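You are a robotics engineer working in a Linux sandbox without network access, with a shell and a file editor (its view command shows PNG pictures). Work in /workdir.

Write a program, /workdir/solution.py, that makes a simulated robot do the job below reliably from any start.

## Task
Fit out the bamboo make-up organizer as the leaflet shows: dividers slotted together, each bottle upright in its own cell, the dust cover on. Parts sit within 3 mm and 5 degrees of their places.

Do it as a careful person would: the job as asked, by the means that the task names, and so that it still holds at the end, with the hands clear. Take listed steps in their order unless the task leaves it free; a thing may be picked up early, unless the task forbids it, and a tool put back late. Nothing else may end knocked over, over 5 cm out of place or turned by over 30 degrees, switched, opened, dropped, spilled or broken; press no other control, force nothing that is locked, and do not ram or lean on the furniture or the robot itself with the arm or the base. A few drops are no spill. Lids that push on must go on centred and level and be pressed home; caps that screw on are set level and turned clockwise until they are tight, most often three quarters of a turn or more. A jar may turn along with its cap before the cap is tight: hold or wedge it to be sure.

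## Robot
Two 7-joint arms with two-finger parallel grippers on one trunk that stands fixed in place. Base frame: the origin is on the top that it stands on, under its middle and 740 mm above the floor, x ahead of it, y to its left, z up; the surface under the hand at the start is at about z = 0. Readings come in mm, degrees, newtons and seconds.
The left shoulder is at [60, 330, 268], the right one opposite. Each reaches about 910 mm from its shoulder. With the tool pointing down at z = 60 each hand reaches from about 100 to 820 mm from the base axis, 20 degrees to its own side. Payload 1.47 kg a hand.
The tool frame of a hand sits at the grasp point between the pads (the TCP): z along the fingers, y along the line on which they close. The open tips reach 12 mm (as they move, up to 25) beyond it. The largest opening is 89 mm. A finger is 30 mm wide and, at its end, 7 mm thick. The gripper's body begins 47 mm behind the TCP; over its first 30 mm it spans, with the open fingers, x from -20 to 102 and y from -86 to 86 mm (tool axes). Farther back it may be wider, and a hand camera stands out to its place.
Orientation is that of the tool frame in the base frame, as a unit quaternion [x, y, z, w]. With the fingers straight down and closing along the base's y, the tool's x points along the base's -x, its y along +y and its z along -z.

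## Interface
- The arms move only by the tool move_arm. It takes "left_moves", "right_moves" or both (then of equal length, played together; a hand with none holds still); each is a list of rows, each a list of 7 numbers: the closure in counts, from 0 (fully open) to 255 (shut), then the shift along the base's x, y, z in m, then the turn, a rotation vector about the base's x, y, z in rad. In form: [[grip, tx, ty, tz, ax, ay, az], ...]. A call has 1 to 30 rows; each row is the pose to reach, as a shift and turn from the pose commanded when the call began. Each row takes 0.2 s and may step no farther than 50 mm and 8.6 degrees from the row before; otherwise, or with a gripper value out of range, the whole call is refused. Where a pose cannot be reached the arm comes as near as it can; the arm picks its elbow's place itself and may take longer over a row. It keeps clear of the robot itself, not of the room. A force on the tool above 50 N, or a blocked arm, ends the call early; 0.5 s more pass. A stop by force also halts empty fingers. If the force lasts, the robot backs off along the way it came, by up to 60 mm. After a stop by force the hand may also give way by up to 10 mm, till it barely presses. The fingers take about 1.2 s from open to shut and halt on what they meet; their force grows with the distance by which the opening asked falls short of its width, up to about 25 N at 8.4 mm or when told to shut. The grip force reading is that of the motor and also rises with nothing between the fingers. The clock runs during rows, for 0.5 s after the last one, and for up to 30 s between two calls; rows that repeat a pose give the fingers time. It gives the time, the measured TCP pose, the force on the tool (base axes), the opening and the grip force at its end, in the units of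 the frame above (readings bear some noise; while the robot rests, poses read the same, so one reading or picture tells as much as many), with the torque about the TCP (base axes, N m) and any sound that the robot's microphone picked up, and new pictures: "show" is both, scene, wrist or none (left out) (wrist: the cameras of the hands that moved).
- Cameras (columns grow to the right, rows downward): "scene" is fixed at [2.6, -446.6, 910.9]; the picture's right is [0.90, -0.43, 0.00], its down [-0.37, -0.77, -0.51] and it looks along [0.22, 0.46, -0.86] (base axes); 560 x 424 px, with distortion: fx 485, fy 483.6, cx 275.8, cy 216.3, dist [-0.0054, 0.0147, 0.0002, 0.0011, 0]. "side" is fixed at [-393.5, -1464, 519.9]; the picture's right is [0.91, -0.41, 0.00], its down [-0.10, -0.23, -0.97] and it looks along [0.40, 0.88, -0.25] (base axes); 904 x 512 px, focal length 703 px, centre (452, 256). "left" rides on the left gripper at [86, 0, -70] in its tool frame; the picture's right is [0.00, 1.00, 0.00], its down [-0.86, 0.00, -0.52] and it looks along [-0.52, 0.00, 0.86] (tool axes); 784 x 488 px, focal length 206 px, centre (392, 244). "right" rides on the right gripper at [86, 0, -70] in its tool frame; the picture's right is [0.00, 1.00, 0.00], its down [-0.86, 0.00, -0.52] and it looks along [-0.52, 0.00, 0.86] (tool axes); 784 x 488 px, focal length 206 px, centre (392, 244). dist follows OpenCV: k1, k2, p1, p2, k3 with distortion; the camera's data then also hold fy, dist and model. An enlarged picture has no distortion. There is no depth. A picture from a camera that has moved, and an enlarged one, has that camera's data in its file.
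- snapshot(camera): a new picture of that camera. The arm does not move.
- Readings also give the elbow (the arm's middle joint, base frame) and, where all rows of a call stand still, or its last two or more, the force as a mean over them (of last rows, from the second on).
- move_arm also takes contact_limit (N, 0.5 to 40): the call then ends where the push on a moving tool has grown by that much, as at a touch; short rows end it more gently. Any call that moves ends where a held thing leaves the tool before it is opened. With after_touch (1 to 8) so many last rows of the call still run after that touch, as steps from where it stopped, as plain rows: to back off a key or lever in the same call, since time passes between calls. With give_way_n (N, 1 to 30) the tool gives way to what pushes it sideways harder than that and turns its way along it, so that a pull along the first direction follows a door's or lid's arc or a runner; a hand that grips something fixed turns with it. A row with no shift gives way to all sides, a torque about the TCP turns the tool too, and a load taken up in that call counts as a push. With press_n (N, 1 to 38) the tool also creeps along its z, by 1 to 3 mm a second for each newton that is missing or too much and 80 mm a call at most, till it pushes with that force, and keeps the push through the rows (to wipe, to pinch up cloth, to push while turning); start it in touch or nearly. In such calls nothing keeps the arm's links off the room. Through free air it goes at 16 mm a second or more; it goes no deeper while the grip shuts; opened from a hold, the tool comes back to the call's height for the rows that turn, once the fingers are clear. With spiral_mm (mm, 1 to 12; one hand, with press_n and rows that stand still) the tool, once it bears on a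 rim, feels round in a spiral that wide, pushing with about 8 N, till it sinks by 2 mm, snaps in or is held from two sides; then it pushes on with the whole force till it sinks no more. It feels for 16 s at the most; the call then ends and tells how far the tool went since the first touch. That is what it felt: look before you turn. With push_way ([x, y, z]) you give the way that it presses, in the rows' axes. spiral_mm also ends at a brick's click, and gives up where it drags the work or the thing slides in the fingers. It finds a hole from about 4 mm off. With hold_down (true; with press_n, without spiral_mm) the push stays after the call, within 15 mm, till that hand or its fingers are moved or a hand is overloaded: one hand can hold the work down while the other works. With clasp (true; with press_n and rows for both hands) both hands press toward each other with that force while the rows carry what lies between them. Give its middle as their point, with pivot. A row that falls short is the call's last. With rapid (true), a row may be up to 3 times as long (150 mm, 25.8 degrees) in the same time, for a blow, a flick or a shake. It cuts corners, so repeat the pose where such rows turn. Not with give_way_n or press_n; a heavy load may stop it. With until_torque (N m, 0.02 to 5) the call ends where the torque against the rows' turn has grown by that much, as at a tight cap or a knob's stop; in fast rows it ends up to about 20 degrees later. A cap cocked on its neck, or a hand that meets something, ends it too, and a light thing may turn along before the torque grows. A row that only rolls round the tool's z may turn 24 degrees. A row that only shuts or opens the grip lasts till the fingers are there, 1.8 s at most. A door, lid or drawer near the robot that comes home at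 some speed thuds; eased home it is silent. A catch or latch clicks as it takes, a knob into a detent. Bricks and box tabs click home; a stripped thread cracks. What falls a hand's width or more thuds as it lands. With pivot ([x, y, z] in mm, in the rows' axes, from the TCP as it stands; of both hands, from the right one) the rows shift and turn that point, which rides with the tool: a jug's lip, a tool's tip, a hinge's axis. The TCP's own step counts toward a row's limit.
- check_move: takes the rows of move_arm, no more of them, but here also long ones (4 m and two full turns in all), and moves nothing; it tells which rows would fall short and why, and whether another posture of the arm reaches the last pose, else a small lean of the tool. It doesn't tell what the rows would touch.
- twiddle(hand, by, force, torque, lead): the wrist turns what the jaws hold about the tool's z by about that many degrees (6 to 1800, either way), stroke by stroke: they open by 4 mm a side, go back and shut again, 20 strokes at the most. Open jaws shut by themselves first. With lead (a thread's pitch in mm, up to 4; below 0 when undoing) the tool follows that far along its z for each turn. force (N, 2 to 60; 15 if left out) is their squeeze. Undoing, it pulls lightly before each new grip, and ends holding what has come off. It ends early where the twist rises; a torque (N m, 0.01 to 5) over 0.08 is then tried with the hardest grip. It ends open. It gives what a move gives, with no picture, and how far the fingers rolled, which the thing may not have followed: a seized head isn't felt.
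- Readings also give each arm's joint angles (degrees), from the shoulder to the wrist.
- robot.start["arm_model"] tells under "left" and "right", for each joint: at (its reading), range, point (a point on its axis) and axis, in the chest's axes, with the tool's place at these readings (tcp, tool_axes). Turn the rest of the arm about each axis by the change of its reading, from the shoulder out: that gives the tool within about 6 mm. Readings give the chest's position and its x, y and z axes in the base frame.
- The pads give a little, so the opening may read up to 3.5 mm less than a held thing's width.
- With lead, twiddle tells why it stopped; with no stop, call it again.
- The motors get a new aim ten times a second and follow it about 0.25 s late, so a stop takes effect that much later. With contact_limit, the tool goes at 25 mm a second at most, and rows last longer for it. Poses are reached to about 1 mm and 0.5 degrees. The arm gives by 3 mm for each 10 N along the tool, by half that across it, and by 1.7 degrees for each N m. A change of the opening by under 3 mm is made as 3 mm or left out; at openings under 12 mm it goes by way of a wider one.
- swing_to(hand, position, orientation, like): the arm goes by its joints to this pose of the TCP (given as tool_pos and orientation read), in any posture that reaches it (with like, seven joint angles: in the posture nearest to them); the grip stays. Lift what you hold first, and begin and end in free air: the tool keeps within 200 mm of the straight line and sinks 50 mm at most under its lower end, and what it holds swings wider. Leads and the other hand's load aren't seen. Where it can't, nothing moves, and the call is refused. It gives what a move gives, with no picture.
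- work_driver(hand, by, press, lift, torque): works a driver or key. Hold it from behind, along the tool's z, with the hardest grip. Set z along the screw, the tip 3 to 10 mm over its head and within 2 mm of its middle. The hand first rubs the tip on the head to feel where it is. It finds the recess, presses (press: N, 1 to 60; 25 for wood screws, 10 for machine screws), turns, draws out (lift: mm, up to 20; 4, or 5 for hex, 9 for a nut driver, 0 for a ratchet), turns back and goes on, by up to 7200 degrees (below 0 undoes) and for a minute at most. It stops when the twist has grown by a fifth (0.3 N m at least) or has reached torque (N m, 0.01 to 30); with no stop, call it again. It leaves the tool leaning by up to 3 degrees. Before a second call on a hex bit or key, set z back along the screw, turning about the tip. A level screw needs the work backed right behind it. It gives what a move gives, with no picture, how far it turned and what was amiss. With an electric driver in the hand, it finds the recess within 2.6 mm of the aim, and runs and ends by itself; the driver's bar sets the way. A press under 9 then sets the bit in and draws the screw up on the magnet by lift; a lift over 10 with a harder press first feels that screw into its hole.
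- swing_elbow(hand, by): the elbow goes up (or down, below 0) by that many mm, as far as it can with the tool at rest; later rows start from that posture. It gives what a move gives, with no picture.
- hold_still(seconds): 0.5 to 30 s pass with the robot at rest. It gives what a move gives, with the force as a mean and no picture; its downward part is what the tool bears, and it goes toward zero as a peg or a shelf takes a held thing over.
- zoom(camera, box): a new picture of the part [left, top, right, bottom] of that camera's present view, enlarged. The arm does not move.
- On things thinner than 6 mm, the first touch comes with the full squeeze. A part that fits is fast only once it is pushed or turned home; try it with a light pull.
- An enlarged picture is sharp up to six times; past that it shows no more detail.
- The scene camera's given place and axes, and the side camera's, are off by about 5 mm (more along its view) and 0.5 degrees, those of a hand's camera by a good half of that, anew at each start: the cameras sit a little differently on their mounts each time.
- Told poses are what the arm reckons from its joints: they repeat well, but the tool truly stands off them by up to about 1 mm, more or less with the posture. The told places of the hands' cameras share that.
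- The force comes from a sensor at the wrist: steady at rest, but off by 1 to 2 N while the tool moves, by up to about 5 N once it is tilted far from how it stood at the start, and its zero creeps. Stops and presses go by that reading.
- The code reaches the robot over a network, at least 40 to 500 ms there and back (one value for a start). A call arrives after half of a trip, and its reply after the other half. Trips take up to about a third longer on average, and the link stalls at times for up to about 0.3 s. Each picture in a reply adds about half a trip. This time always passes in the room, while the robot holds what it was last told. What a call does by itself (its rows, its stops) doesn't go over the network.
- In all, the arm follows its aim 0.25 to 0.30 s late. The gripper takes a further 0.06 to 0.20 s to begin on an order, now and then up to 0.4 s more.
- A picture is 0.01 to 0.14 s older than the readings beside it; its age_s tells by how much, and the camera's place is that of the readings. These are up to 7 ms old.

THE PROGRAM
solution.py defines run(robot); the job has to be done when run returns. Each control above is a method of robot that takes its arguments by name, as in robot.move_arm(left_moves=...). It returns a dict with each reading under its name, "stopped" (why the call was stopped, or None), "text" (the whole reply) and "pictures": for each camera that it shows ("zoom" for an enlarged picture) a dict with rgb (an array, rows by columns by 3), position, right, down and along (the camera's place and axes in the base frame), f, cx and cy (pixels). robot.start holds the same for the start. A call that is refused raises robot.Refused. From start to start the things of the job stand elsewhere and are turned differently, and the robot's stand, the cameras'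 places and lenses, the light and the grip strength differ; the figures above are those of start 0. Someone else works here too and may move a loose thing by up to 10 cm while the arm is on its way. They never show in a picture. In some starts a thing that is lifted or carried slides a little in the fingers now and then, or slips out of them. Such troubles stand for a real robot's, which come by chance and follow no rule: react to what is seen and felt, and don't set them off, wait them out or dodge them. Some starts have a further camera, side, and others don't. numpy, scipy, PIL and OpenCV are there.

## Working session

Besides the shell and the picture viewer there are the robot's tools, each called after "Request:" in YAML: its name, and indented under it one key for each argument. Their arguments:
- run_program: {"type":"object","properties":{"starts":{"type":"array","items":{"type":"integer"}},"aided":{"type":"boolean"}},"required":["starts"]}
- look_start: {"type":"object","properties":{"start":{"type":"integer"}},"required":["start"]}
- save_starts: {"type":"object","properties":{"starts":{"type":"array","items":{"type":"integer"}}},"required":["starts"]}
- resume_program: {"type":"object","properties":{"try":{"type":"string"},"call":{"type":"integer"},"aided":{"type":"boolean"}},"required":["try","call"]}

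Start 0 reads:
time_s: 0.0
left_tool_pos: [382.0, 86.3, 337.7]
left_orientation: [0.0, 1.0, 0.0, -0.001]
left_contact_force: [0.0, 0.0, 0.0]
left_moment: [0.0, 0.0, 0.0]
left_opening: 88.8
left_gripper_force: 0.0
left_joint angles: [37.3, -14.5, -0.2, 114.0, 0.0, 80.5, -142.9]
left_elbow: [42.0, 344.0, 565.1]
right_tool_pos: [407.4, -276.7, 280.1]
right_orientation: [0.0, 1.0, 0.0, 0.0]
right_contact_force: [0.0, 0.0, 0.0]
right_moment: [0.0, 0.0, 0.0]
right_opening: 88.8
right_gripper_force: 0.1
right_joint angles: [83.4, -51.1, -52.7, 129.1, -38.3, 88.3, -134.7]
right_elbow: [77.9, -541.0, 476.9]
chest position: [0.1, -0.0, 268.1]
chest axes: [[1.0, -0.0002, 0.0], [0.0002, 1.0, 0.0], [0.0, 0.0, 1.0]]
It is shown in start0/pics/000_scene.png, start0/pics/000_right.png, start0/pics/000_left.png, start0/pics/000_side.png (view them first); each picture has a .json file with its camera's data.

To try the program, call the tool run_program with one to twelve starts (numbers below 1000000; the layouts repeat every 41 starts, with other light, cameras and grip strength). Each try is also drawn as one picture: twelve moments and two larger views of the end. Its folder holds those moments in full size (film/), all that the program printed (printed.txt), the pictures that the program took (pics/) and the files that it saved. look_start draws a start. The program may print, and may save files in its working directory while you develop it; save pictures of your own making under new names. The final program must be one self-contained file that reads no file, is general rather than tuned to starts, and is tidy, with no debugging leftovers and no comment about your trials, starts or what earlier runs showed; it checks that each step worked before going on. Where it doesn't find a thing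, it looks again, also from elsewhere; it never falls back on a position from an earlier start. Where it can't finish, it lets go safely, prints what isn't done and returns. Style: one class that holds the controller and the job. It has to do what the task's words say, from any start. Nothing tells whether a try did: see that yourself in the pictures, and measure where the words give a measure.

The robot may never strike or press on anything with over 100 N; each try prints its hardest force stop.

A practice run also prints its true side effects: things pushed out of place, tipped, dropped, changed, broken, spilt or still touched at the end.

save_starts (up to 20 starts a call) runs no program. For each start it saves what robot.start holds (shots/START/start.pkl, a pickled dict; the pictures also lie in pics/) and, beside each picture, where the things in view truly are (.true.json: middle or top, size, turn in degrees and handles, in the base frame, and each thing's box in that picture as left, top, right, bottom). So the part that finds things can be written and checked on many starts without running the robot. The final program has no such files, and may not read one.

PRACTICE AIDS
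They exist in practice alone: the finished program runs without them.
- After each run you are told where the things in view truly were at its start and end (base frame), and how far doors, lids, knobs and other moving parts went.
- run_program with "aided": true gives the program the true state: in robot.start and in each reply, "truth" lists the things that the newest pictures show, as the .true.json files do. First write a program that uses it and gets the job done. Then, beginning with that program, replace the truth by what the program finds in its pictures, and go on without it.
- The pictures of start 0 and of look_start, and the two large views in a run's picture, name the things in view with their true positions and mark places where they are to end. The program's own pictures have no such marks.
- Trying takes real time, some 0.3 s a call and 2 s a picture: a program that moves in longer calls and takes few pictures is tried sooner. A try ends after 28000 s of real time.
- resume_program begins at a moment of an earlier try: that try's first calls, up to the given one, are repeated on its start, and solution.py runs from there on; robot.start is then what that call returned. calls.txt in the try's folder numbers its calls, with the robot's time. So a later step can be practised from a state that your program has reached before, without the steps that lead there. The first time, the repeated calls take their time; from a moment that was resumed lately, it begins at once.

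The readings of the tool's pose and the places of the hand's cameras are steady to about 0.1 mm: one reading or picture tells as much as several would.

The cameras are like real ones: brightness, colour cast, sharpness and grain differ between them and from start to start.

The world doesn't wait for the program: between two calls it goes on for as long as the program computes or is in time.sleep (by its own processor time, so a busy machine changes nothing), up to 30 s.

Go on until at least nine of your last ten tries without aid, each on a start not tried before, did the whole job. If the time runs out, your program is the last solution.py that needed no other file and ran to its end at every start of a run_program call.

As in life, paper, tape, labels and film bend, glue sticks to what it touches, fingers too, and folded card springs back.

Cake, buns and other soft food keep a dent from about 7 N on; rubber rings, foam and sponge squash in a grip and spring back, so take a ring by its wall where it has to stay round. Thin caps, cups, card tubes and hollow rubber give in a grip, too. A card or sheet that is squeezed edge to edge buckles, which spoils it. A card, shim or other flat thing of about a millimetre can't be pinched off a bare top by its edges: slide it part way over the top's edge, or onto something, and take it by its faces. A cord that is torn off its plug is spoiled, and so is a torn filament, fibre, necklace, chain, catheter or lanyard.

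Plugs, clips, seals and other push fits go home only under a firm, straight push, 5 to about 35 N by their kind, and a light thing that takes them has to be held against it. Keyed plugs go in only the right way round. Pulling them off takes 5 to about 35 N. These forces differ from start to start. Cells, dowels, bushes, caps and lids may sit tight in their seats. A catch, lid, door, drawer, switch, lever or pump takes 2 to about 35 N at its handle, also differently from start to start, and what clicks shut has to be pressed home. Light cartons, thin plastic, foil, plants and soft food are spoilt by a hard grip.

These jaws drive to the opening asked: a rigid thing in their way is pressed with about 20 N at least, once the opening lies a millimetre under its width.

```bash
cd /workdir; ls -laR . | head -50; cat start0/pics/*.json; nproc; free -g; python3 -c "import cv2, scipy, numpy; print(cv2.__version__, scipy.__version__, numpy.__version__)"; python3 --version
```

```text
.:
total 16
drwxr-xr-x  4 agent agent 4096 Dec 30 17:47 .
drwxr-xr-x 22 root  root  4096 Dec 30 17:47 ..
drwxr-xr-x  2 agent agent 4096 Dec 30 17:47 pics
drwxr-xr-x  3 agent agent 4096 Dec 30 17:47 start0

./pics:
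total 8
drwxr-xr-x 2 agent agent 4096 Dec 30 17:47 .
drwxr-xr-x 4 agent agent 4096 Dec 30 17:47 ..

./start0:
total 12
drwxr-xr-x 3 agent agent 4096 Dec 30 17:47 .
drwxr-xr-x 4 agent agent 4096 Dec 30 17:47 ..
drwxr-xr-x 2 agent agent 4096 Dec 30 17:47 pics

./start0/pics:
total 2132
drwxr-xr-x 2 agent agent   4096 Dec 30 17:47 .
drwxr-xr-x 3 agent agent   4096 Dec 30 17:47 ..
-rw-r--r-- 1 agent agent    190 Jan  1  1970 000_left.json
-rw-r--r-- 1 agent agent 521784 Jan  1  1970 000_left.png
-rw-r--r-- 1 agent agent    193 Jan  1  1970 000_right.json
-rw-r--r-- 1 agent agent 600038 Jan  1  1970 000_right.png
-rw-r--r-- 1 agent agent    269 Jan  1  1970 000_scene.json
-rw-r--r-- 1 agent agent 383283 Jan  1  1970 000_scene.png
-rw-r--r-- 1 agent agent    198 Jan  1  1970 000_side.json
-rw-r--r-- 1 agent agent 646656 Jan  1  1970 000_side.png
{"position": [295.9, 86.2, 408.0], "right": [-0.0002, 1.0, 0.0015], "down": [0.857, -0.0005, 0.5153], "along": [0.5153, 0.0014, -0.857], "f": 206.4, "cx": 392.0, "cy": 244.0, "age_s": 0.067}{"position": [321.3, -276.9, 349.5], "right": [0.0005, 1.0, 0.0006], "down": [0.8565, -0.0007, 0.5162], "along": [0.5162, 0.0002, -0.8565], "f": 206.4, "cx": 392.0, "cy": 244.0, "age_s": 0.067}{"position": [2.6, -446.6, 910.9], "right": [0.9019, -0.432, 0.0], "down": [-0.3706, -0.7737, -0.5139], "along": [0.222, 0.4635, -0.8578], "f": 485.0, "cx": 275.8, "cy": 216.3, "fy": 483.6, "dist": [-0.0054, 0.0147, 0.0002, 0.0011, 0], "model": "radial", "age_s": 0.09}{"position": [-393.5, -1464.0, 519.9], "right": [0.9114, -0.4115, 0.0], "down": [-0.1029, -0.2279, -0.9682], "along": [0.3984, 0.8825, -0.2501], "f": 703.4, "cx": 452.0, "cy": 256.0, "age_s": 0.076}2
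               total        used        free      shared  buff/cache   available
Mem:               3           0           3           0           0           3
Swap:              0           0           0
4.12.0 1.16.1 2.3.5
Python 3.13.15
```

View /workdir/start0/pics/000_scene.png

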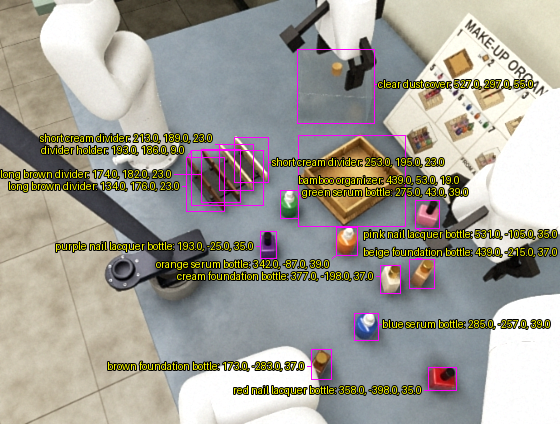

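View /workdir/start0/pics/000_right.png

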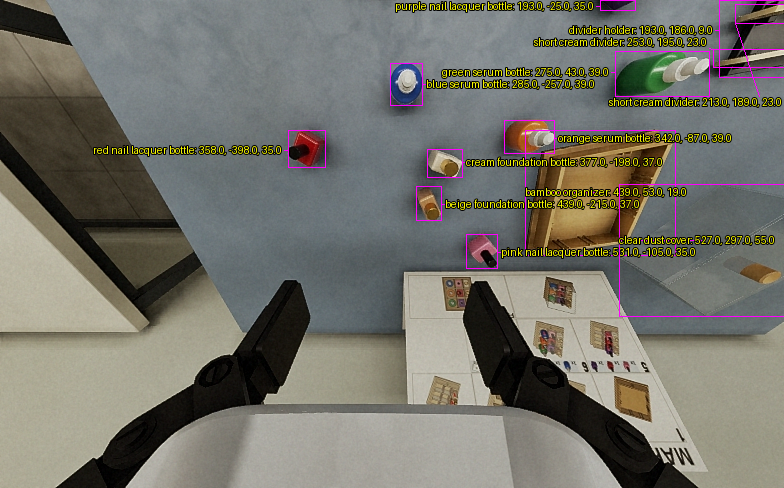

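View /workdir/start0/pics/000_left.png

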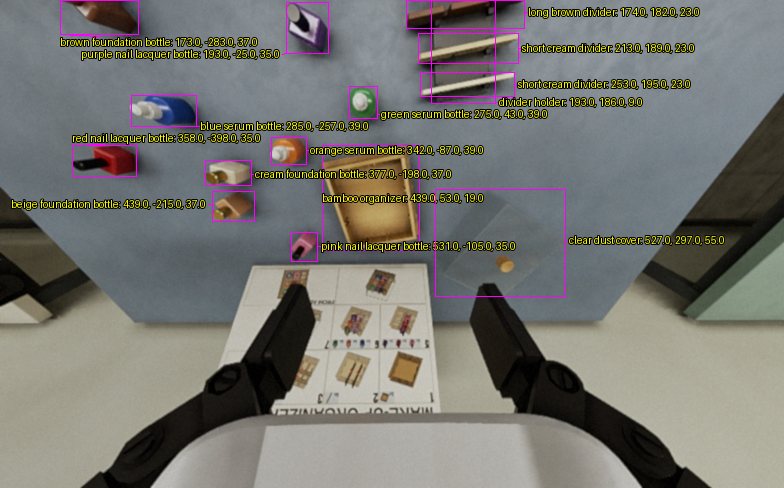

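View /workdir/start0/pics/000_side.png

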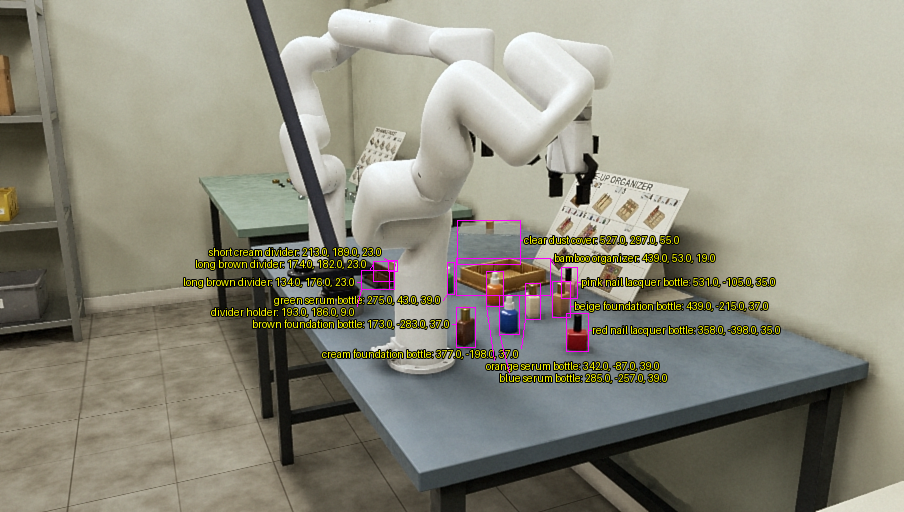

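Request:
save_starts:
  starts: [0,1,2,3,4,5,6,7,8,9,10,11,12,13,14,15,16,17,18,19]

```text
shots/0: start.pkl, pics/000_scene.true.json, pics/000_right.true.json, pics/000_left.true.json, pics/000_side.true.json
shots/1: start.pkl, pics/000_scene.true.json, pics/000_right.true.json, pics/000_left.true.json, pics/000_side.true.json
shots/2: start.pkl, pics/000_scene.true.json, pics/000_right.true.json, pics/000_left.true.json, pics/000_side.true.json
shots/3: start.pkl, pics/000_scene.true.json, pics/000_right.true.json, pics/000_left.true.json, pics/000_side.true.json
shots/4: start.pkl, pics/000_scene.true.json, pics/000_right.true.json, pics/000_left.true.json, pics/000_side.true.json
shots/5: start.pkl, pics/000_scene.true.json, pics/000_right.true.json, pics/000_left.true.json, pics/000_side.true.json
shots/6: start.pkl, pics/000_scene.true.json, pics/000_right.true.json, pics/000_left.true.json, pics/000_side.true.json
shots/7: start.pkl, pics/000_scene.true.json, pics/000_right.true.json, pics/000_left.true.json, pics/000_side.true.json
shots/8: start.pkl, pics/000_scene.true.json, pics/000_right.true.json, pics/000_left.true.json, pics/000_side.true.json
shots/9: start.pkl, pics/000_scene.true.json, pics/000_right.true.json, pics/000_left.true.json, pics/000_side.true.json
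shots/10: start.pkl, pics/000_scene.true.json, pics/000_right.true.json, pics/000_left.true.json, pics/000_side.true.json
shots/11: start.pkl, pics/000_scene.true.json, pics/000_right.true.json, pics/000_left.true.json, pics/000_side.true.json
shots/12: start.pkl, pics/000_scene.true.json, pics/000_right.true.json, pics/000_left.true.json, pics/000_side.true.json
shots/13: start.pkl, pics/000_scene.true.json, pics/000_right.true.json, pics/000_left.true.json, pics/000_side.true.json
shots/14: start.pkl, pics/000_scene.true.json, pics/000_right.true.json, pics/000_left.true.json, pics/000_side.true.json
shots/15: start.pkl, pics/000_scene.true.json, pics/000_right.true.json, pics/000_left.true.json, pics/000_side.true.json
shots/16: start.pkl, pics/000_scene.true.json, pics/000_right.true.json, pics/000_left.true.json, pics/000_side.true.json
shots/17: start.pkl, pics/000_scene.true.json, pics/000_right.true.json, pics/000_left.true.json, pics/000_side.true.json
shots/18: start.pkl, pics/000_scene.true.json, pics/000_right.true.json, pics/000_left.true.json, pics/000_side.true.json
shots/19: start.pkl, pics/000_scene.true.json, pics/000_right.true.json, pics/000_left.true.json, pics/000_side.true.json
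```

```bash
cd /workdir; ls -R shots/0; cat shots/0/pics/000_scene.true.json; echo; python3 -c "
import pickle
s=pickle.load(open('shots/0/start.pkl','rb'))
for k,v in s.items():
    if k=='pictures':
        for c,p in v.items(): print(c,{a:(b if a!='rgb' else b.shape) for a,b in p.items()})
    else: print(k,repr(v))
"
```

```text
shots/0:
pics
start.pkl

shots/0/pics:
000_left.json
000_left.png
000_left.true.json
000_right.json
000_right.png
000_right.true.json
000_scene.json
000_scene.png
000_scene.true.json
000_side.json
000_side.png
000_side.true.json
{"time_s": 0.0, "things": [{"name": "bamboo organizer", "centre": [439.0, 53.0, 19.0], "size": [158.0, 182.0, 38.0], "yaw": 101.0, "tilt": 0, "foot_top_z": [0.0, 38.0], "box": [298, 135, 405, 226]}, {"name": "long brown divider", "centre": [134.0, 176.0, 23.0], "size": [153.0, 5.0, 30.0], "yaw": -81.0, "tilt": 0, "foot_top_z": [8.0, 38.0], "box": [186, 157, 224, 211]}, {"name": "short cream divider", "centre": [213.0, 189.0, 23.0], "size": [129.0, 5.0, 30.0], "yaw": -81.0, "tilt": 0, "foot_top_z": [8.0, 38.0], "box": [219, 144, 253, 190]}, {"name": "long brown divider", "centre": [174.0, 182.0, 23.0], "size": [153.0, 5.0, 30.0], "yaw": -81.0, "tilt": 0, "foot_top_z": [8.0, 38.0], "box": [201, 149, 240, 202]}, {"name": "short cream divider", "centre": [253.0, 195.0, 23.0], "size": [129.0, 5.0, 30.0], "yaw": -81.0, "tilt": 0, "foot_top_z": [8.0, 38.0], "box": [234, 137, 268, 182]}, {"name": "brown foundation bottle", "centre": [173.0, -283.0, 37.0], "size": [24.0, 39.0, 74.0], "yaw": 122.0, "tilt": 0, "foot_top_z": [0.0, 74.0], "box": [311, 349, 331, 379]}, {"name": "beige foundation bottle", "centre": [439.0, -215.0, 37.0], "size": [24.0, 39.0, 74.0], "yaw": 117.0, "tilt": 0, "foot_top_z": [0.0, 74.0], "box": [409, 259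, 434, 288]}, {"name": "cream foundation bottle", "centre": [377.0, -198.0, 37.0], "size": [24.0, 39.0, 74.0], "yaw": -18.0, "tilt": 0, "foot_top_z": [0.0, 74.0], "box": [380, 265, 400, 293]}, {"name": "purple nail lacquer bottle", "centre": [193.0, -25.0, 35.0], "size": [31.0, 39.0, 70.0], "yaw": -23.0, "tilt": 0, "foot_top_z": [0.0, 70.0], "box": [260, 231, 276, 258]}, {"name": "red nail lacquer bottle", "centre": [358.0, -398.0, 35.0], "size": [31.0, 39.0, 70.0], "yaw": -121.0, "tilt": 0, "foot_top_z": [0.0, 70.0], "box": [428, 367, 456, 390]}, {"name": "pink nail lacquer bottle", "centre": [531.0, -105.0, 35.0], "size": [31.0, 39.0, 70.0], "yaw": 45.0, "tilt": 0, "foot_top_z": [0.0, 70.0], "box": [415, 200, 439, 228]}, {"name": "green serum bottle", "centre": [275.0, 43.0, 39.0], "size": [39.0, 39.0, 77.0], "yaw": -53.0, "tilt": 0, "foot_top_z": [0.0, 77.0], "box": [280, 190, 298, 218]}, {"name": "orange serum bottle", "centre": [342.0, -87.0, 39.0], "size": [39.0, 39.0, 77.0], "yaw": 173.0, "tilt": 0, "foot_top_z": [0.0, 77.0], "box": [336, 227, 357, 255]}, {"name": "blue serum bottle", "centre": [285.0, -257.0, 39.0], "size": [39.0, 39.0, 77.0], "yaw": -107.0, "tilt": 0, "foot_top_z": [0.0, 77.0], "box": [354, 313, 378, 340]}, {"name": "clear dust cover", "centre": [527.0, 297.0, 55.0], "size": [150.0, 174.0, 109.0], "yaw": 59.0, "tilt": 0, "foot_top_z": [0.0, 109.0], "box": [297, 49, 374, 123]}, {"name": "divider holder", "centre": [193.0, 186.0, 9.0], "size": [80.0, 150.0, 18.0], "yaw": -81.0, "tilt": 0, "foot_top_z": [0.0, 18.0], "box": [191, 150, 263, 205]}]}
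stopped None
text 'time_s: 0.0\nleft_tool_pos: [382.0, 86.3, 337.7]\nleft_orientation: [0.0, 1.0, 0.0, -0.001]\nleft_contact_force: [0.0, 0.0, 0.0]\nleft_moment: [0.0, 0.0, 0.0]\nleft_opening: 88.8\nleft_gripper_force: 0.0\nleft_joint angles: [37.3, -14.5, -0.2, 114.0, 0.0, 80.5, -142.9]\nleft_elbow: [42.0, 344.0, 565.1]\nright_tool_pos: [407.4, -276.7, 280.1]\nright_orientation: [0.0, 1.0, 0.0, 0.0]\nright_contact_force: [0.0, 0.0, 0.0]\nright_moment: [0.0, 0.0, 0.0]\nright_opening: 88.8\nright_gripper_force: 0.1\nright_joint angles: [83.4, -51.1, -52.7, 129.1, -38.3, 88.3, -134.7]\nright_elbow: [77.9, -541.0, 476.9]\nchest position: [0.1, -0.0, 268.1]\nchest axes: [[1.0, -0.0002, 0.0], [0.0002, 1.0, 0.0], [0.0, 0.0, 1.0]]'
time_s 0.0
left_tool_pos [382.0, 86.3, 337.7]
left_orientation [0.0, 1.0, 0.0, -0.001]
left_contact_force [0.0, 0.0, 0.0]
left_moment [0.0, 0.0, 0.0]
left_opening 88.8
left_gripper_force 0.0
left_joint angles [37.3, -14.5, -0.2, 114.0, 0.0, 80.5, -142.9]
left_elbow [42.0, 344.0, 565.1]
right_tool_pos [407.4, -276.7, 280.1]
right_orientation [0.0, 1.0, 0.0, 0.0]
right_contact_force [0.0, 0.0, 0.0]
right_moment [0.0, 0.0, 0.0]
right_opening 88.8
right_gripper_force 0.1
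right_joint angles [83.4, -51.1, -52.7, 129.1, -38.3, 88.3, -134.7]
right_elbow [77.9, -541.0, 476.9]
chest position [0.1, -0.0, 268.1]
chest axes [[1.0, -0.0002, 0.0], [0.0002, 1.0, 0.0], [0.0, 0.0, 1.0]]
scene {'position': array([   2.6, -446.6,  910.9]), 'right': array([ 0.9019, -0.432 ,  0.    ]), 'down': array([-0.3706, -0.7737, -0.5139]), 'along': array([ 0.222 ,  0.4635, -0.8578]), 'f': 485.0, 'cx': 275.8, 'cy': 216.3, 'fy': 483.6, 'dist': array([-0.0054,  0.0147,  0.0002,  0.0011,  0.    ]), 'model': 'radial', 'age_s': 0.09, 'rgb': (424, 560, 3)}
right {'position': array([ 321.3, -276.9,  349.5]), 'right': array([5.e-04, 1.e+00, 6.e-04]), 'down': array([ 8.565e-01, -7.000e-04,  5.162e-01]), 'along': array([ 5.162e-01,  2.000e-04, -8.565e-01]), 'f': 206.4, 'cx': 392.0, 'cy': 244.0, 'age_s': 0.067, 'rgb': (488, 784, 3)}
left {'position': array([295.9,  86.2, 408. ]), 'right': array([-2.0e-04,  1.0e+00,  1.5e-03]), 'down': array([ 8.570e-01, -5.000e-04,  5.153e-01]), 'along': array([ 0.5153,  0.0014, -0.857 ]), 'f': 206.4, 'cx': 392.0, 'cy': 244.0, 'age_s': 0.067, 'rgb': (488, 784, 3)}
side {'position': array([ -393.5, -1464. ,   519.9]), 'right': array([ 0.9114, -0.4115,  0.    ]), 'down': array([-0.1029, -0.2279, -0.9682]), 'along': array([ 0.3984,  0.8825, -0.2501]), 'f': 703.4, 'cx': 452.0, 'cy': 256.0, 'age_s': 0.076, 'rgb': (512, 904, 3)}
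arm_model {'left': {'at': [37.32, -14.49, -0.22, 114.03, 0.0, 80.54, -142.87], 'range': [[-175.0, 175.0], [-116.0, 118.0], [-175.0, 175.0], [-3.0, 181.0], [-175.0, 175.0], [-95.0, 178.0], [-175.0, 175.0]], 'point': [[60.0, 330.0, 0.0], [60.0, 330.0, 0.0], [1.7, 374.5, 283.7], [42.2, 343.8, 296.9], [321.8, 132.2, 316.5], [321.8, 132.2, 316.5], [382.3, 86.4, 219.4]], 'axis': [[0.0, 0.0, -1.0], [0.6063, 0.7952, 0.0], [0.199, -0.1517, -0.9682], [0.6034, 0.7974, -0.0009], [-0.7863, 0.5952, 0.1657], [0.6034, 0.7974, -0.001], [0.0017, -0.0001, 1.0]], 'slides': [False, False, False, False, False, False, False], 'tcp': [382.0, 86.4, 69.6], 'tool_axes': [[-1.0, -0.0003, 0.0017], [-0.0003, 1.0, 0.0], [-0.0017, 0.0001, -1.0]]}, 'right': {'at': [83.43, -51.05, -52.74, 129.11, -38.26, 88.27, -134.71], 'range': [[-175.0, 175.0], [-116.0, 118.0], [-175.0, 175.0], [-3.0, 181.0], [-175.0, 175.0], [-95.0, 178.0], [-175.0, 175.0]], 'point': [[60.0, -330.0, 0.0], [60.0, -330.0, 0.0], [33.9, -556.4, 184.2], [77.7, -541.3, 208.9], [354.1, -330.5, 259.0], [354.1, -330.5, 259.0], [407.5, -276.6, 162.0]], 'axis': [[0.0, 0.0, 1.0], [-0.9934, 0.1144, 0.0], [-0.0889, -0.7726, 0.6286], [-0.5442, 0.5663, 0.619], [0.7034, 0.7101, -0.0313], [-0.7105, 0.7037, 0.0], [-0.0009, -0.0008, -1.0]], 'slides': [False, False, False, False, False, False, False], 'tcp': [407.4, -276.7, 12.2], 'tool_axes': [[-1.0, 0.0004, 0.0009], [0.0004, 1.0, -0.0008], [-0.0009, -0.0008, -1.0]]}}
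```

Request:
save_starts:
  starts: [20,21,22,23,24,25,26,27,28,29,30,31,32,33,34,35,36,37,38,39]

```text
shots/20: start.pkl, pics/000_scene.true.json, pics/000_right.true.json, pics/000_left.true.json, pics/000_side.true.json
shots/21: start.pkl, pics/000_scene.true.json, pics/000_right.true.json, pics/000_left.true.json, pics/000_side.true.json
shots/22: start.pkl, pics/000_scene.true.json, pics/000_right.true.json, pics/000_left.true.json, pics/000_side.true.json
shots/23: start.pkl, pics/000_scene.true.json, pics/000_right.true.json, pics/000_left.true.json, pics/000_side.true.json
shots/24: start.pkl, pics/000_scene.true.json, pics/000_right.true.json, pics/000_left.true.json, pics/000_side.true.json
shots/25: start.pkl, pics/000_scene.true.json, pics/000_right.true.json, pics/000_left.true.json, pics/000_side.true.json
shots/26: start.pkl, pics/000_scene.true.json, pics/000_right.true.json, pics/000_left.true.json, pics/000_side.true.json
shots/27: start.pkl, pics/000_scene.true.json, pics/000_right.true.json, pics/000_left.true.json, pics/000_side.true.json
shots/28: start.pkl, pics/000_scene.true.json, pics/000_right.true.json, pics/000_left.true.json, pics/000_side.true.json
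shots/29: start.pkl, pics/000_scene.true.json, pics/000_right.true.json, pics/000_left.true.json, pics/000_side.true.json
shots/30: start.pkl, pics/000_scene.true.json, pics/000_right.true.json, pics/000_left.true.json, pics/000_side.true.json
shots/31: start.pkl, pics/000_scene.true.json, pics/000_right.true.json, pics/000_left.true.json, pics/000_side.true.json
shots/32: start.pkl, pics/000_scene.true.json, pics/000_right.true.json, pics/000_left.true.json, pics/000_side.true.json
shots/33: start.pkl, pics/000_scene.true.json, pics/000_right.true.json, pics/000_left.true.json, pics/000_side.true.json
shots/34: start.pkl, pics/000_scene.true.json, pics/000_right.true.json, pics/000_left.true.json, pics/000_side.true.json
shots/35: start.pkl, pics/000_scene.true.json, pics/000_right.true.json, pics/000_left.true.json, pics/000_side.true.json
shots/36: start.pkl, pics/000_scene.true.json, pics/000_right.true.json, pics/000_left.true.json, pics/000_side.true.json
shots/37: start.pkl, pics/000_scene.true.json, pics/000_right.true.json, pics/000_left.true.json, pics/000_side.true.json
shots/38: start.pkl, pics/000_scene.true.json, pics/000_right.true.json, pics/000_left.true.json, pics/000_side.true.json
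shots/39: start.pkl, pics/000_scene.true.json, pics/000_right.true.json, pics/000_left.true.json, pics/000_side.true.json
```

```bash
cd /workdir; mkdir -p dev; cat > dev/mont.py <<'E'
import sys,cv2,numpy as np
def mont(ims,cols,scale=1):
    ims=[cv2.resize(i,None,fx=scale,fy=scale,interpolation=cv2.INTER_AREA if scale<1 else cv2.INTER_CUBIC) if scale!=1 else i for i in ims]
    h=max(i.shape[0] for i in ims); w=max(i.shape[1] for i in ims)
    rows=(len(ims)+cols-1)//cols
    o=np.zeros((rows*h,cols*w,3),np.uint8)
    for k,i in enumerate(ims):
        o[k//cols*h:k//cols*h+i.shape[0],k%cols*w:k%cols*w+i.shape[1]]=i
    return o
if __name__=='__main__':
    out,cols,scale=sys.argv[1],int(sys.argv[2]),float(sys.argv[3])
    cv2.imwrite(out,mont([cv2.imread(f) for f in sys.argv[4:]],cols,scale))
E
python3 dev/mont.py /tmp/m1.png 3 1 $(for i in 0 1 2 3 4 5 6 7 8; do echo shots/$i/pics/000_scene.png; done)
python3 - <<'E'
import json,glob
for i in range(20):
    d={}
    for c in ['scene','left','right','side']:
        try:
            for t in json.load(open(f'shots/{i}/pics/000_{c}.true.json'))['things']:
                d[(t['name'],tuple(t['centre']))]=t
        except FileNotFoundError: pass
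    print(i,len(d))
    if i<4:
      for t in d.values(): print('   ',t['name'],t['centre'],t['size'],t['yaw'])
    else:
      print('   ',sorted(set((t['name'],tuple(t['size'])) for t in d.values())))
E
```

```text
0 16
    bamboo organizer [439.0, 53.0, 19.0] [158.0, 182.0, 38.0] 101.0
    long brown divider [134.0, 176.0, 23.0] [153.0, 5.0, 30.0] -81.0
    short cream divider [213.0, 189.0, 23.0] [129.0, 5.0, 30.0] -81.0
    long brown divider [174.0, 182.0, 23.0] [153.0, 5.0, 30.0] -81.0
    short cream divider [253.0, 195.0, 23.0] [129.0, 5.0, 30.0] -81.0
    brown foundation bottle [173.0, -283.0, 37.0] [24.0, 39.0, 74.0] 122.0
    beige foundation bottle [439.0, -215.0, 37.0] [24.0, 39.0, 74.0] 117.0
    cream foundation bottle [377.0, -198.0, 37.0] [24.0, 39.0, 74.0] -18.0
    purple nail lacquer bottle [193.0, -25.0, 35.0] [31.0, 39.0, 70.0] -23.0
    red nail lacquer bottle [358.0, -398.0, 35.0] [31.0, 39.0, 70.0] -121.0
    pink nail lacquer bottle [531.0, -105.0, 35.0] [31.0, 39.0, 70.0] 45.0
    green serum bottle [275.0, 43.0, 39.0] [39.0, 39.0, 77.0] -53.0
    orange serum bottle [342.0, -87.0, 39.0] [39.0, 39.0, 77.0] 173.0
    blue serum bottle [285.0, -257.0, 39.0] [39.0, 39.0, 77.0] -107.0
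    clear dust cover [527.0, 297.0, 55.0] [150.0, 174.0, 109.0] 59.0
    divider holder [193.0, 186.0, 9.0] [80.0, 150.0, 18.0] -81.0
1 16
    bamboo organizer [223.0, 43.0, 19.0] [158.0, 182.0, 38.0] -93.0
    long brown divider [207.0, 240.0, 23.0] [153.0, 5.0, 30.0] -95.0
    short cream divider [286.0, 232.0, 23.0] [129.0, 5.0, 30.0] -95.0
    long brown divider [247.0, 236.0, 23.0] [153.0, 5.0, 30.0] -95.0
    short cream divider [326.0, 229.0, 23.0] [129.0, 5.0, 30.0] -95.0
    brown foundation bottle [380.0, -375.0, 37.0] [24.0, 39.0, 74.0] -112.0
    beige foundation bottle [186.0, -188.0, 37.0] [24.0, 39.0, 74.0] 136.0
    cream foundation bottle [512.0, -252.0, 37.0] [24.0, 39.0, 74.0] 28.0
    purple nail lacquer bottle [291.0, -297.0, 35.0] [31.0, 39.0, 70.0] -98.0
    red nail lacquer bottle [484.0, -40.0, 35.0] [31.0, 39.0, 70.0] 89.0
    pink nail lacquer bottle [325.0, -180.0, 35.0] [31.0, 39.0, 70.0] 92.0
    green serum bottle [341.0, -108.0, 39.0] [39.0, 39.0, 77.0] 73.0
    orange serum bottle [399.0, -8.0, 39.0] [39.0, 39.0, 77.0] -95.0
    blue serum bottle [396.0, -213.0, 39.0] [39.0, 39.0, 77.0] 77.0
    clear dust cover [573.0, 305.0, 55.0] [150.0, 174.0, 109.0] 77.0
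    organizer leaflet [691.0, -103.0, 133.0] [420.0, 193.0, 265.0] -87.0
2 16
    bamboo organizer [218.0, 112.0, 19.0] [158.0, 182.0, 38.0] 141.0
    long brown divider [346.0, 336.0, 23.0] [153.0, 5.0, 30.0] -63.0
    short cream divider [418.0, 372.0, 23.0] [129.0, 5.0, 30.0] -63.0
    long brown divider [382.0, 354.0, 23.0] [153.0, 5.0, 30.0] -63.0
    short cream divider [454.0, 390.0, 23.0] [129.0, 5.0, 30.0] -63.0
    brown foundation bottle [471.0, -199.0, 37.0] [24.0, 39.0, 74.0] -137.0
    beige foundation bottle [494.0, -35.0, 37.0] [24.0, 39.0, 74.0] -37.0
    cream foundation bottle [162.0, -187.0, 37.0] [24.0, 39.0, 74.0] -75.0
    purple nail lacquer bottle [303.0, -201.0, 35.0] [31.0, 39.0, 70.0] 28.0
    red nail lacquer bottle [413.0, 118.0, 35.0] [31.0, 39.0, 70.0] -31.0
    pink nail lacquer bottle [501.0, -294.0, 35.0] [31.0, 39.0, 70.0] 63.0
    green serum bottle [383.0, -7.0, 39.0] [39.0, 39.0, 77.0] 16.0
    orange serum bottle [230.0, -74.0, 39.0] [39.0, 39.0, 77.0] 62.0
    blue serum bottle [384.0, -140.0, 39.0] [39.0, 39.0, 77.0] 4.0
    clear dust cover [627.0, 404.0, 55.0] [150.0, 174.0, 109.0] -119.0
    divider holder [400.0, 363.0, 9.0] [80.0, 150.0, 18.0] -63.0
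3 16
    bamboo organizer [358.0, 27.0, 19.0] [158.0, 182.0, 38.0] 13.0
    long brown divider [307.0, 298.0, 23.0] [153.0, 5.0, 30.0] -116.0
    short cream divider [379.0, 263.0, 23.0] [129.0, 5.0, 30.0] -116.0
    long brown divider [343.0, 281.0, 23.0] [153.0, 5.0, 30.0] -116.0
    short cream divider [415.0, 246.0, 23.0] [129.0, 5.0, 30.0] -116.0
    brown foundation bottle [173.0, -30.0, 37.0] [24.0, 39.0, 74.0] -118.0
    beige foundation bottle [259.0, -178.0, 37.0] [24.0, 39.0, 74.0] 97.0
    cream foundation bottle [498.0, -64.0, 37.0] [24.0, 39.0, 74.0] 11.0
    purple nail lacquer bottle [187.0, -95.0, 35.0] [31.0, 39.0, 70.0] 67.0
    red nail lacquer bottle [440.0, -148.0, 35.0] [31.0, 39.0, 70.0] -147.0
    pink nail lacquer bottle [533.0, -267.0, 35.0] [31.0, 39.0, 70.0] -16.0
    green serum bottle [127.0, -202.0, 39.0] [39.0, 39.0, 77.0] 165.0
    orange serum bottle [296.0, -378.0, 39.0] [39.0, 39.0, 77.0] -157.0
    blue serum bottle [337.0, -167.0, 39.0] [39.0, 39.0, 77.0] -139.0
    clear dust cover [625.0, 304.0, 55.0] [150.0, 174.0, 109.0] -5.0
    organizer leaflet [690.0, -64.0, 133.0] [420.0, 193.0, 265.0] -89.0
4 16
    [('bamboo organizer', (158.0, 182.0, 38.0)), ('beige foundation bottle', (24.0, 39.0, 74.0)), ('blue serum bottle', (39.0, 39.0, 77.0)), ('brown foundation bottle', (24.0, 39.0, 74.0)), ('clear dust cover', (150.0, 174.0, 109.0)), ('cream foundation bottle', (24.0, 39.0, 74.0)), ('divider holder', (80.0, 150.0, 18.0)), ('green serum bottle', (39.0, 39.0, 77.0)), ('long brown divider', (153.0, 5.0, 30.0)), ('orange serum bottle', (39.0, 39.0, 77.0)), ('pink nail lacquer bottle', (31.0, 39.0, 70.0)), ('purple nail lacquer bottle', (31.0, 39.0, 70.0)), ('red nail lacquer bottle', (31.0, 39.0, 70.0)), ('short cream divider', (129.0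, 5.0, 30.0))]
5 16
    [('bamboo organizer', (158.0, 182.0, 38.0)), ('beige foundation bottle', (24.0, 39.0, 74.0)), ('blue serum bottle', (39.0, 39.0, 77.0)), ('brown foundation bottle', (24.0, 39.0, 74.0)), ('clear dust cover', (150.0, 174.0, 109.0)), ('cream foundation bottle', (24.0, 39.0, 74.0)), ('divider holder', (80.0, 150.0, 18.0)), ('green serum bottle', (39.0, 39.0, 77.0)), ('long brown divider', (153.0, 5.0, 30.0)), ('orange serum bottle', (39.0, 39.0, 77.0)), ('pink nail lacquer bottle', (31.0, 39.0, 70.0)), ('purple nail lacquer bottle', (31.0, 39.0, 70.0)), ('red nail lacquer bottle', (31.0, 39.0, 70.0)), ('short cream divider', (129.0, 5.0, 30.0))]
6 16
    [('bamboo organizer', (158.0, 182.0, 38.0)), ('beige foundation bottle', (24.0, 39.0, 74.0)), ('blue serum bottle', (39.0, 39.0, 77.0)), ('brown foundation bottle', (24.0, 39.0, 74.0)), ('clear dust cover', (150.0, 174.0, 109.0)), ('cream foundation bottle', (24.0, 39.0, 74.0)), ('green serum bottle', (39.0, 39.0, 77.0)), ('long brown divider', (153.0, 5.0, 30.0)), ('orange serum bottle', (39.0, 39.0, 77.0)), ('organizer leaflet', (420.0, 193.0, 265.0)), ('pink nail lacquer bottle', (31.0, 39.0, 70.0)), ('purple nail lacquer bottle', (31.0, 39.0, 70.0)), ('red nail lacquer bottle', (31.0, 39.0, 70.0)), ('short cream divider', (129.0, 5.0, 30.0))]
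7 16
    [('bamboo organizer', (158.0, 182.0, 38.0)), ('beige foundation bottle', (24.0, 39.0, 74.0)), ('blue serum bottle', (39.0, 39.0, 77.0)), ('brown foundation bottle', (24.0, 39.0, 74.0)), ('clear dust cover', (150.0, 174.0, 109.0)), ('cream foundation bottle', (24.0, 39.0, 74.0)), ('divider holder', (80.0, 150.0, 18.0)), ('green serum bottle', (39.0, 39.0, 77.0)), ('long brown divider', (153.0, 5.0, 30.0)), ('orange serum bottle', (39.0, 39.0, 77.0)), ('pink nail lacquer bottle', (31.0, 39.0, 70.0)), ('purple nail lacquer bottle', (31.0, 39.0, 70.0)), ('red nail lacquer bottle', (31.0, 39.0, 70.0)), ('short cream divider', (129.0, 5.0, 30.0))]
8 16
    [('bamboo organizer', (158.0, 182.0, 38.0)), ('beige foundation bottle', (24.0, 39.0, 74.0)), ('blue serum bottle', (39.0, 39.0, 77.0)), ('brown foundation bottle', (24.0, 39.0, 74.0)), ('clear dust cover', (150.0, 174.0, 109.0)), ('cream foundation bottle', (24.0, 39.0, 74.0)), ('divider holder', (80.0, 150.0, 18.0)), ('green serum bottle', (39.0, 39.0, 77.0)), ('long brown divider', (153.0, 5.0, 30.0)), ('orange serum bottle', (39.0, 39.0, 77.0)), ('pink nail lacquer bottle', (31.0, 39.0, 70.0)), ('purple nail lacquer bottle', (31.0, 39.0, 70.0)), ('red nail lacquer bottle', (31.0, 39.0, 70.0)), ('short cream divider', (129.0, 5.0, 30.0))]
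9 16
    [('bamboo organizer', (158.0, 182.0, 38.0)), ('beige foundation bottle', (24.0, 39.0, 74.0)), ('blue serum bottle', (39.0, 39.0, 77.0)), ('brown foundation bottle', (24.0, 39.0, 74.0)), ('clear dust cover', (150.0, 174.0, 109.0)), ('cream foundation bottle', (24.0, 39.0, 74.0)), ('green serum bottle', (39.0, 39.0, 77.0)), ('long brown divider', (153.0, 5.0, 30.0)), ('orange serum bottle', (39.0, 39.0, 77.0)), ('organizer leaflet', (420.0, 193.0, 265.0)), ('pink nail lacquer bottle', (31.0, 39.0, 70.0)), ('purple nail lacquer bottle', (31.0, 39.0, 70.0)), ('red nail lacquer bottle', (31.0, 39.0, 70.0)), ('short cream divider', (129.0, 5.0, 30.0))]
10 16
    [('bamboo organizer', (158.0, 182.0, 38.0)), ('beige foundation bottle', (24.0, 39.0, 74.0)), ('blue serum bottle', (39.0, 39.0, 77.0)), ('brown foundation bottle', (24.0, 39.0, 74.0)), ('clear dust cover', (150.0, 174.0, 109.0)), ('cream foundation bottle', (24.0, 39.0, 74.0)), ('divider holder', (80.0, 150.0, 18.0)), ('green serum bottle', (39.0, 39.0, 77.0)), ('long brown divider', (153.0, 5.0, 30.0)), ('orange serum bottle', (39.0, 39.0, 77.0)), ('pink nail lacquer bottle', (31.0, 39.0, 70.0)), ('purple nail lacquer bottle', (31.0, 39.0, 70.0)), ('red nail lacquer bottle', (31.0, 39.0, 70.0)), ('short cream divider', (129.0, 5.0, 30.0))]
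11 16
    [('bamboo organizer', (158.0, 182.0, 38.0)), ('beige foundation bottle', (24.0, 39.0, 74.0)), ('blue serum bottle', (39.0, 39.0, 77.0)), ('brown foundation bottle', (24.0, 39.0, 74.0)), ('clear dust cover', (150.0, 174.0, 109.0)), ('cream foundation bottle', (24.0, 39.0, 74.0)), ('divider holder', (80.0, 150.0, 18.0)), ('green serum bottle', (39.0, 39.0, 77.0)), ('long brown divider', (153.0, 5.0, 30.0)), ('orange serum bottle', (39.0, 39.0, 77.0)), ('pink nail lacquer bottle', (31.0, 39.0, 70.0)), ('purple nail lacquer bottle', (31.0, 39.0, 70.0)), ('red nail lacquer bottle', (31.0, 39.0, 70.0)), ('short cream divider', (129.0, 5.0, 30.0))]
12 16
    [('bamboo organizer', (158.0, 182.0, 38.0)), ('beige foundation bottle', (24.0, 39.0, 74.0)), ('blue serum bottle', (39.0, 39.0, 77.0)), ('brown foundation bottle', (24.0, 39.0, 74.0)), ('clear dust cover', (150.0, 174.0, 109.0)), ('cream foundation bottle', (24.0, 39.0, 74.0)), ('green serum bottle', (39.0, 39.0, 77.0)), ('long brown divider', (153.0, 5.0, 30.0)), ('orange serum bottle', (39.0, 39.0, 77.0)), ('organizer leaflet', (420.0, 193.0, 265.0)), ('pink nail lacquer bottle', (31.0, 39.0, 70.0)), ('purple nail lacquer bottle', (31.0, 39.0, 70.0)), ('red nail lacquer bottle', (31.0, 39.0, 70.0)), ('short cream divider', (129.0, 5.0, 30.0))]
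13 16
    [('bamboo organizer', (158.0, 182.0, 38.0)), ('beige foundation bottle', (24.0, 39.0, 74.0)), ('blue serum bottle', (39.0, 39.0, 77.0)), ('brown foundation bottle', (24.0, 39.0, 74.0)), ('clear dust cover', (150.0, 174.0, 109.0)), ('cream foundation bottle', (24.0, 39.0, 74.0)), ('divider holder', (80.0, 150.0, 18.0)), ('green serum bottle', (39.0, 39.0, 77.0)), ('long brown divider', (153.0, 5.0, 30.0)), ('orange serum bottle', (39.0, 39.0, 77.0)), ('pink nail lacquer bottle', (31.0, 39.0, 70.0)), ('purple nail lacquer bottle', (31.0, 39.0, 70.0)), ('red nail lacquer bottle', (31.0, 39.0, 70.0)), ('short cream divider', (129.0, 5.0, 30.0))]
14 16
    [('bamboo organizer', (158.0, 182.0, 38.0)), ('beige foundation bottle', (24.0, 39.0, 74.0)), ('blue serum bottle', (39.0, 39.0, 77.0)), ('brown foundation bottle', (24.0, 39.0, 74.0)), ('clear dust cover', (150.0, 174.0, 109.0)), ('cream foundation bottle', (24.0, 39.0, 74.0)), ('divider holder', (80.0, 150.0, 18.0)), ('green serum bottle', (39.0, 39.0, 77.0)), ('long brown divider', (153.0, 5.0, 30.0)), ('orange serum bottle', (39.0, 39.0, 77.0)), ('pink nail lacquer bottle', (31.0, 39.0, 70.0)), ('purple nail lacquer bottle', (31.0, 39.0, 70.0)), ('red nail lacquer bottle', (31.0, 39.0, 70.0)), ('short cream divider', (129.0, 5.0, 30.0))]
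15 16
    [('bamboo organizer', (158.0, 182.0, 38.0)), ('beige foundation bottle', (24.0, 39.0, 74.0)), ('blue serum bottle', (39.0, 39.0, 77.0)), ('brown foundation bottle', (24.0, 39.0, 74.0)), ('clear dust cover', (150.0, 174.0, 109.0)), ('cream foundation bottle', (24.0, 39.0, 74.0)), ('green serum bottle', (39.0, 39.0, 77.0)), ('long brown divider', (153.0, 5.0, 30.0)), ('orange serum bottle', (39.0, 39.0, 77.0)), ('organizer leaflet', (420.0, 193.0, 265.0)), ('pink nail lacquer bottle', (31.0, 39.0, 70.0)), ('purple nail lacquer bottle', (31.0, 39.0, 70.0)), ('red nail lacquer bottle', (31.0, 39.0, 70.0)), ('short cream divider', (129.0, 5.0, 30.0))]
16 16
    [('bamboo organizer', (158.0, 182.0, 38.0)), ('beige foundation bottle', (24.0, 39.0, 74.0)), ('blue serum bottle', (39.0, 39.0, 77.0)), ('brown foundation bottle', (24.0, 39.0, 74.0)), ('clear dust cover', (150.0, 174.0, 109.0)), ('cream foundation bottle', (24.0, 39.0, 74.0)), ('divider holder', (80.0, 150.0, 18.0)), ('green serum bottle', (39.0, 39.0, 77.0)), ('long brown divider', (153.0, 5.0, 30.0)), ('orange serum bottle', (39.0, 39.0, 77.0)), ('pink nail lacquer bottle', (31.0, 39.0, 70.0)), ('purple nail lacquer bottle', (31.0, 39.0, 70.0)), ('red nail lacquer bottle', (31.0, 39.0, 70.0)), ('short cream divider', (129.0, 5.0, 30.0))]
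17 16
    [('bamboo organizer', (158.0, 182.0, 38.0)), ('beige foundation bottle', (24.0, 39.0, 74.0)), ('blue serum bottle', (39.0, 39.0, 77.0)), ('brown foundation bottle', (24.0, 39.0, 74.0)), ('clear dust cover', (150.0, 174.0, 109.0)), ('cream foundation bottle', (24.0, 39.0, 74.0)), ('green serum bottle', (39.0, 39.0, 77.0)), ('long brown divider', (153.0, 5.0, 30.0)), ('orange serum bottle', (39.0, 39.0, 77.0)), ('organizer leaflet', (420.0, 193.0, 265.0)), ('pink nail lacquer bottle', (31.0, 39.0, 70.0)), ('purple nail lacquer bottle', (31.0, 39.0, 70.0)), ('red nail lacquer bottle', (31.0, 39.0, 70.0)), ('short cream divider', (129.0, 5.0, 30.0))]
18 16
    [('bamboo organizer', (158.0, 182.0, 38.0)), ('beige foundation bottle', (24.0, 39.0, 74.0)), ('blue serum bottle', (39.0, 39.0, 77.0)), ('brown foundation bottle', (24.0, 39.0, 74.0)), ('clear dust cover', (150.0, 174.0, 109.0)), ('cream foundation bottle', (24.0, 39.0, 74.0)), ('green serum bottle', (39.0, 39.0, 77.0)), ('long brown divider', (153.0, 5.0, 30.0)), ('orange serum bottle', (39.0, 39.0, 77.0)), ('organizer leaflet', (420.0, 193.0, 265.0)), ('pink nail lacquer bottle', (31.0, 39.0, 70.0)), ('purple nail lacquer bottle', (31.0, 39.0, 70.0)), ('red nail lacquer bottle', (31.0, 39.0, 70.0)), ('short cream divider', (129.0, 5.0, 30.0))]
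19 16
    [('bamboo organizer', (158.0, 182.0, 38.0)), ('beige foundation bottle', (24.0, 39.0, 74.0)), ('blue serum bottle', (39.0, 39.0, 77.0)), ('brown foundation bottle', (24.0, 39.0, 74.0)), ('clear dust cover', (150.0, 174.0, 109.0)), ('cream foundation bottle', (24.0, 39.0, 74.0)), ('divider holder', (80.0, 150.0, 18.0)), ('green serum bottle', (39.0, 39.0, 77.0)), ('long brown divider', (153.0, 5.0, 30.0)), ('orange serum bottle', (39.0, 39.0, 77.0)), ('pink nail lacquer bottle', (31.0, 39.0, 70.0)), ('purple nail lacquer bottle', (31.0, 39.0, 70.0)), ('red nail lacquer bottle', (31.0, 39.0, 70.0)), ('short cream divider', (129.0, 5.0, 30.0))]
```

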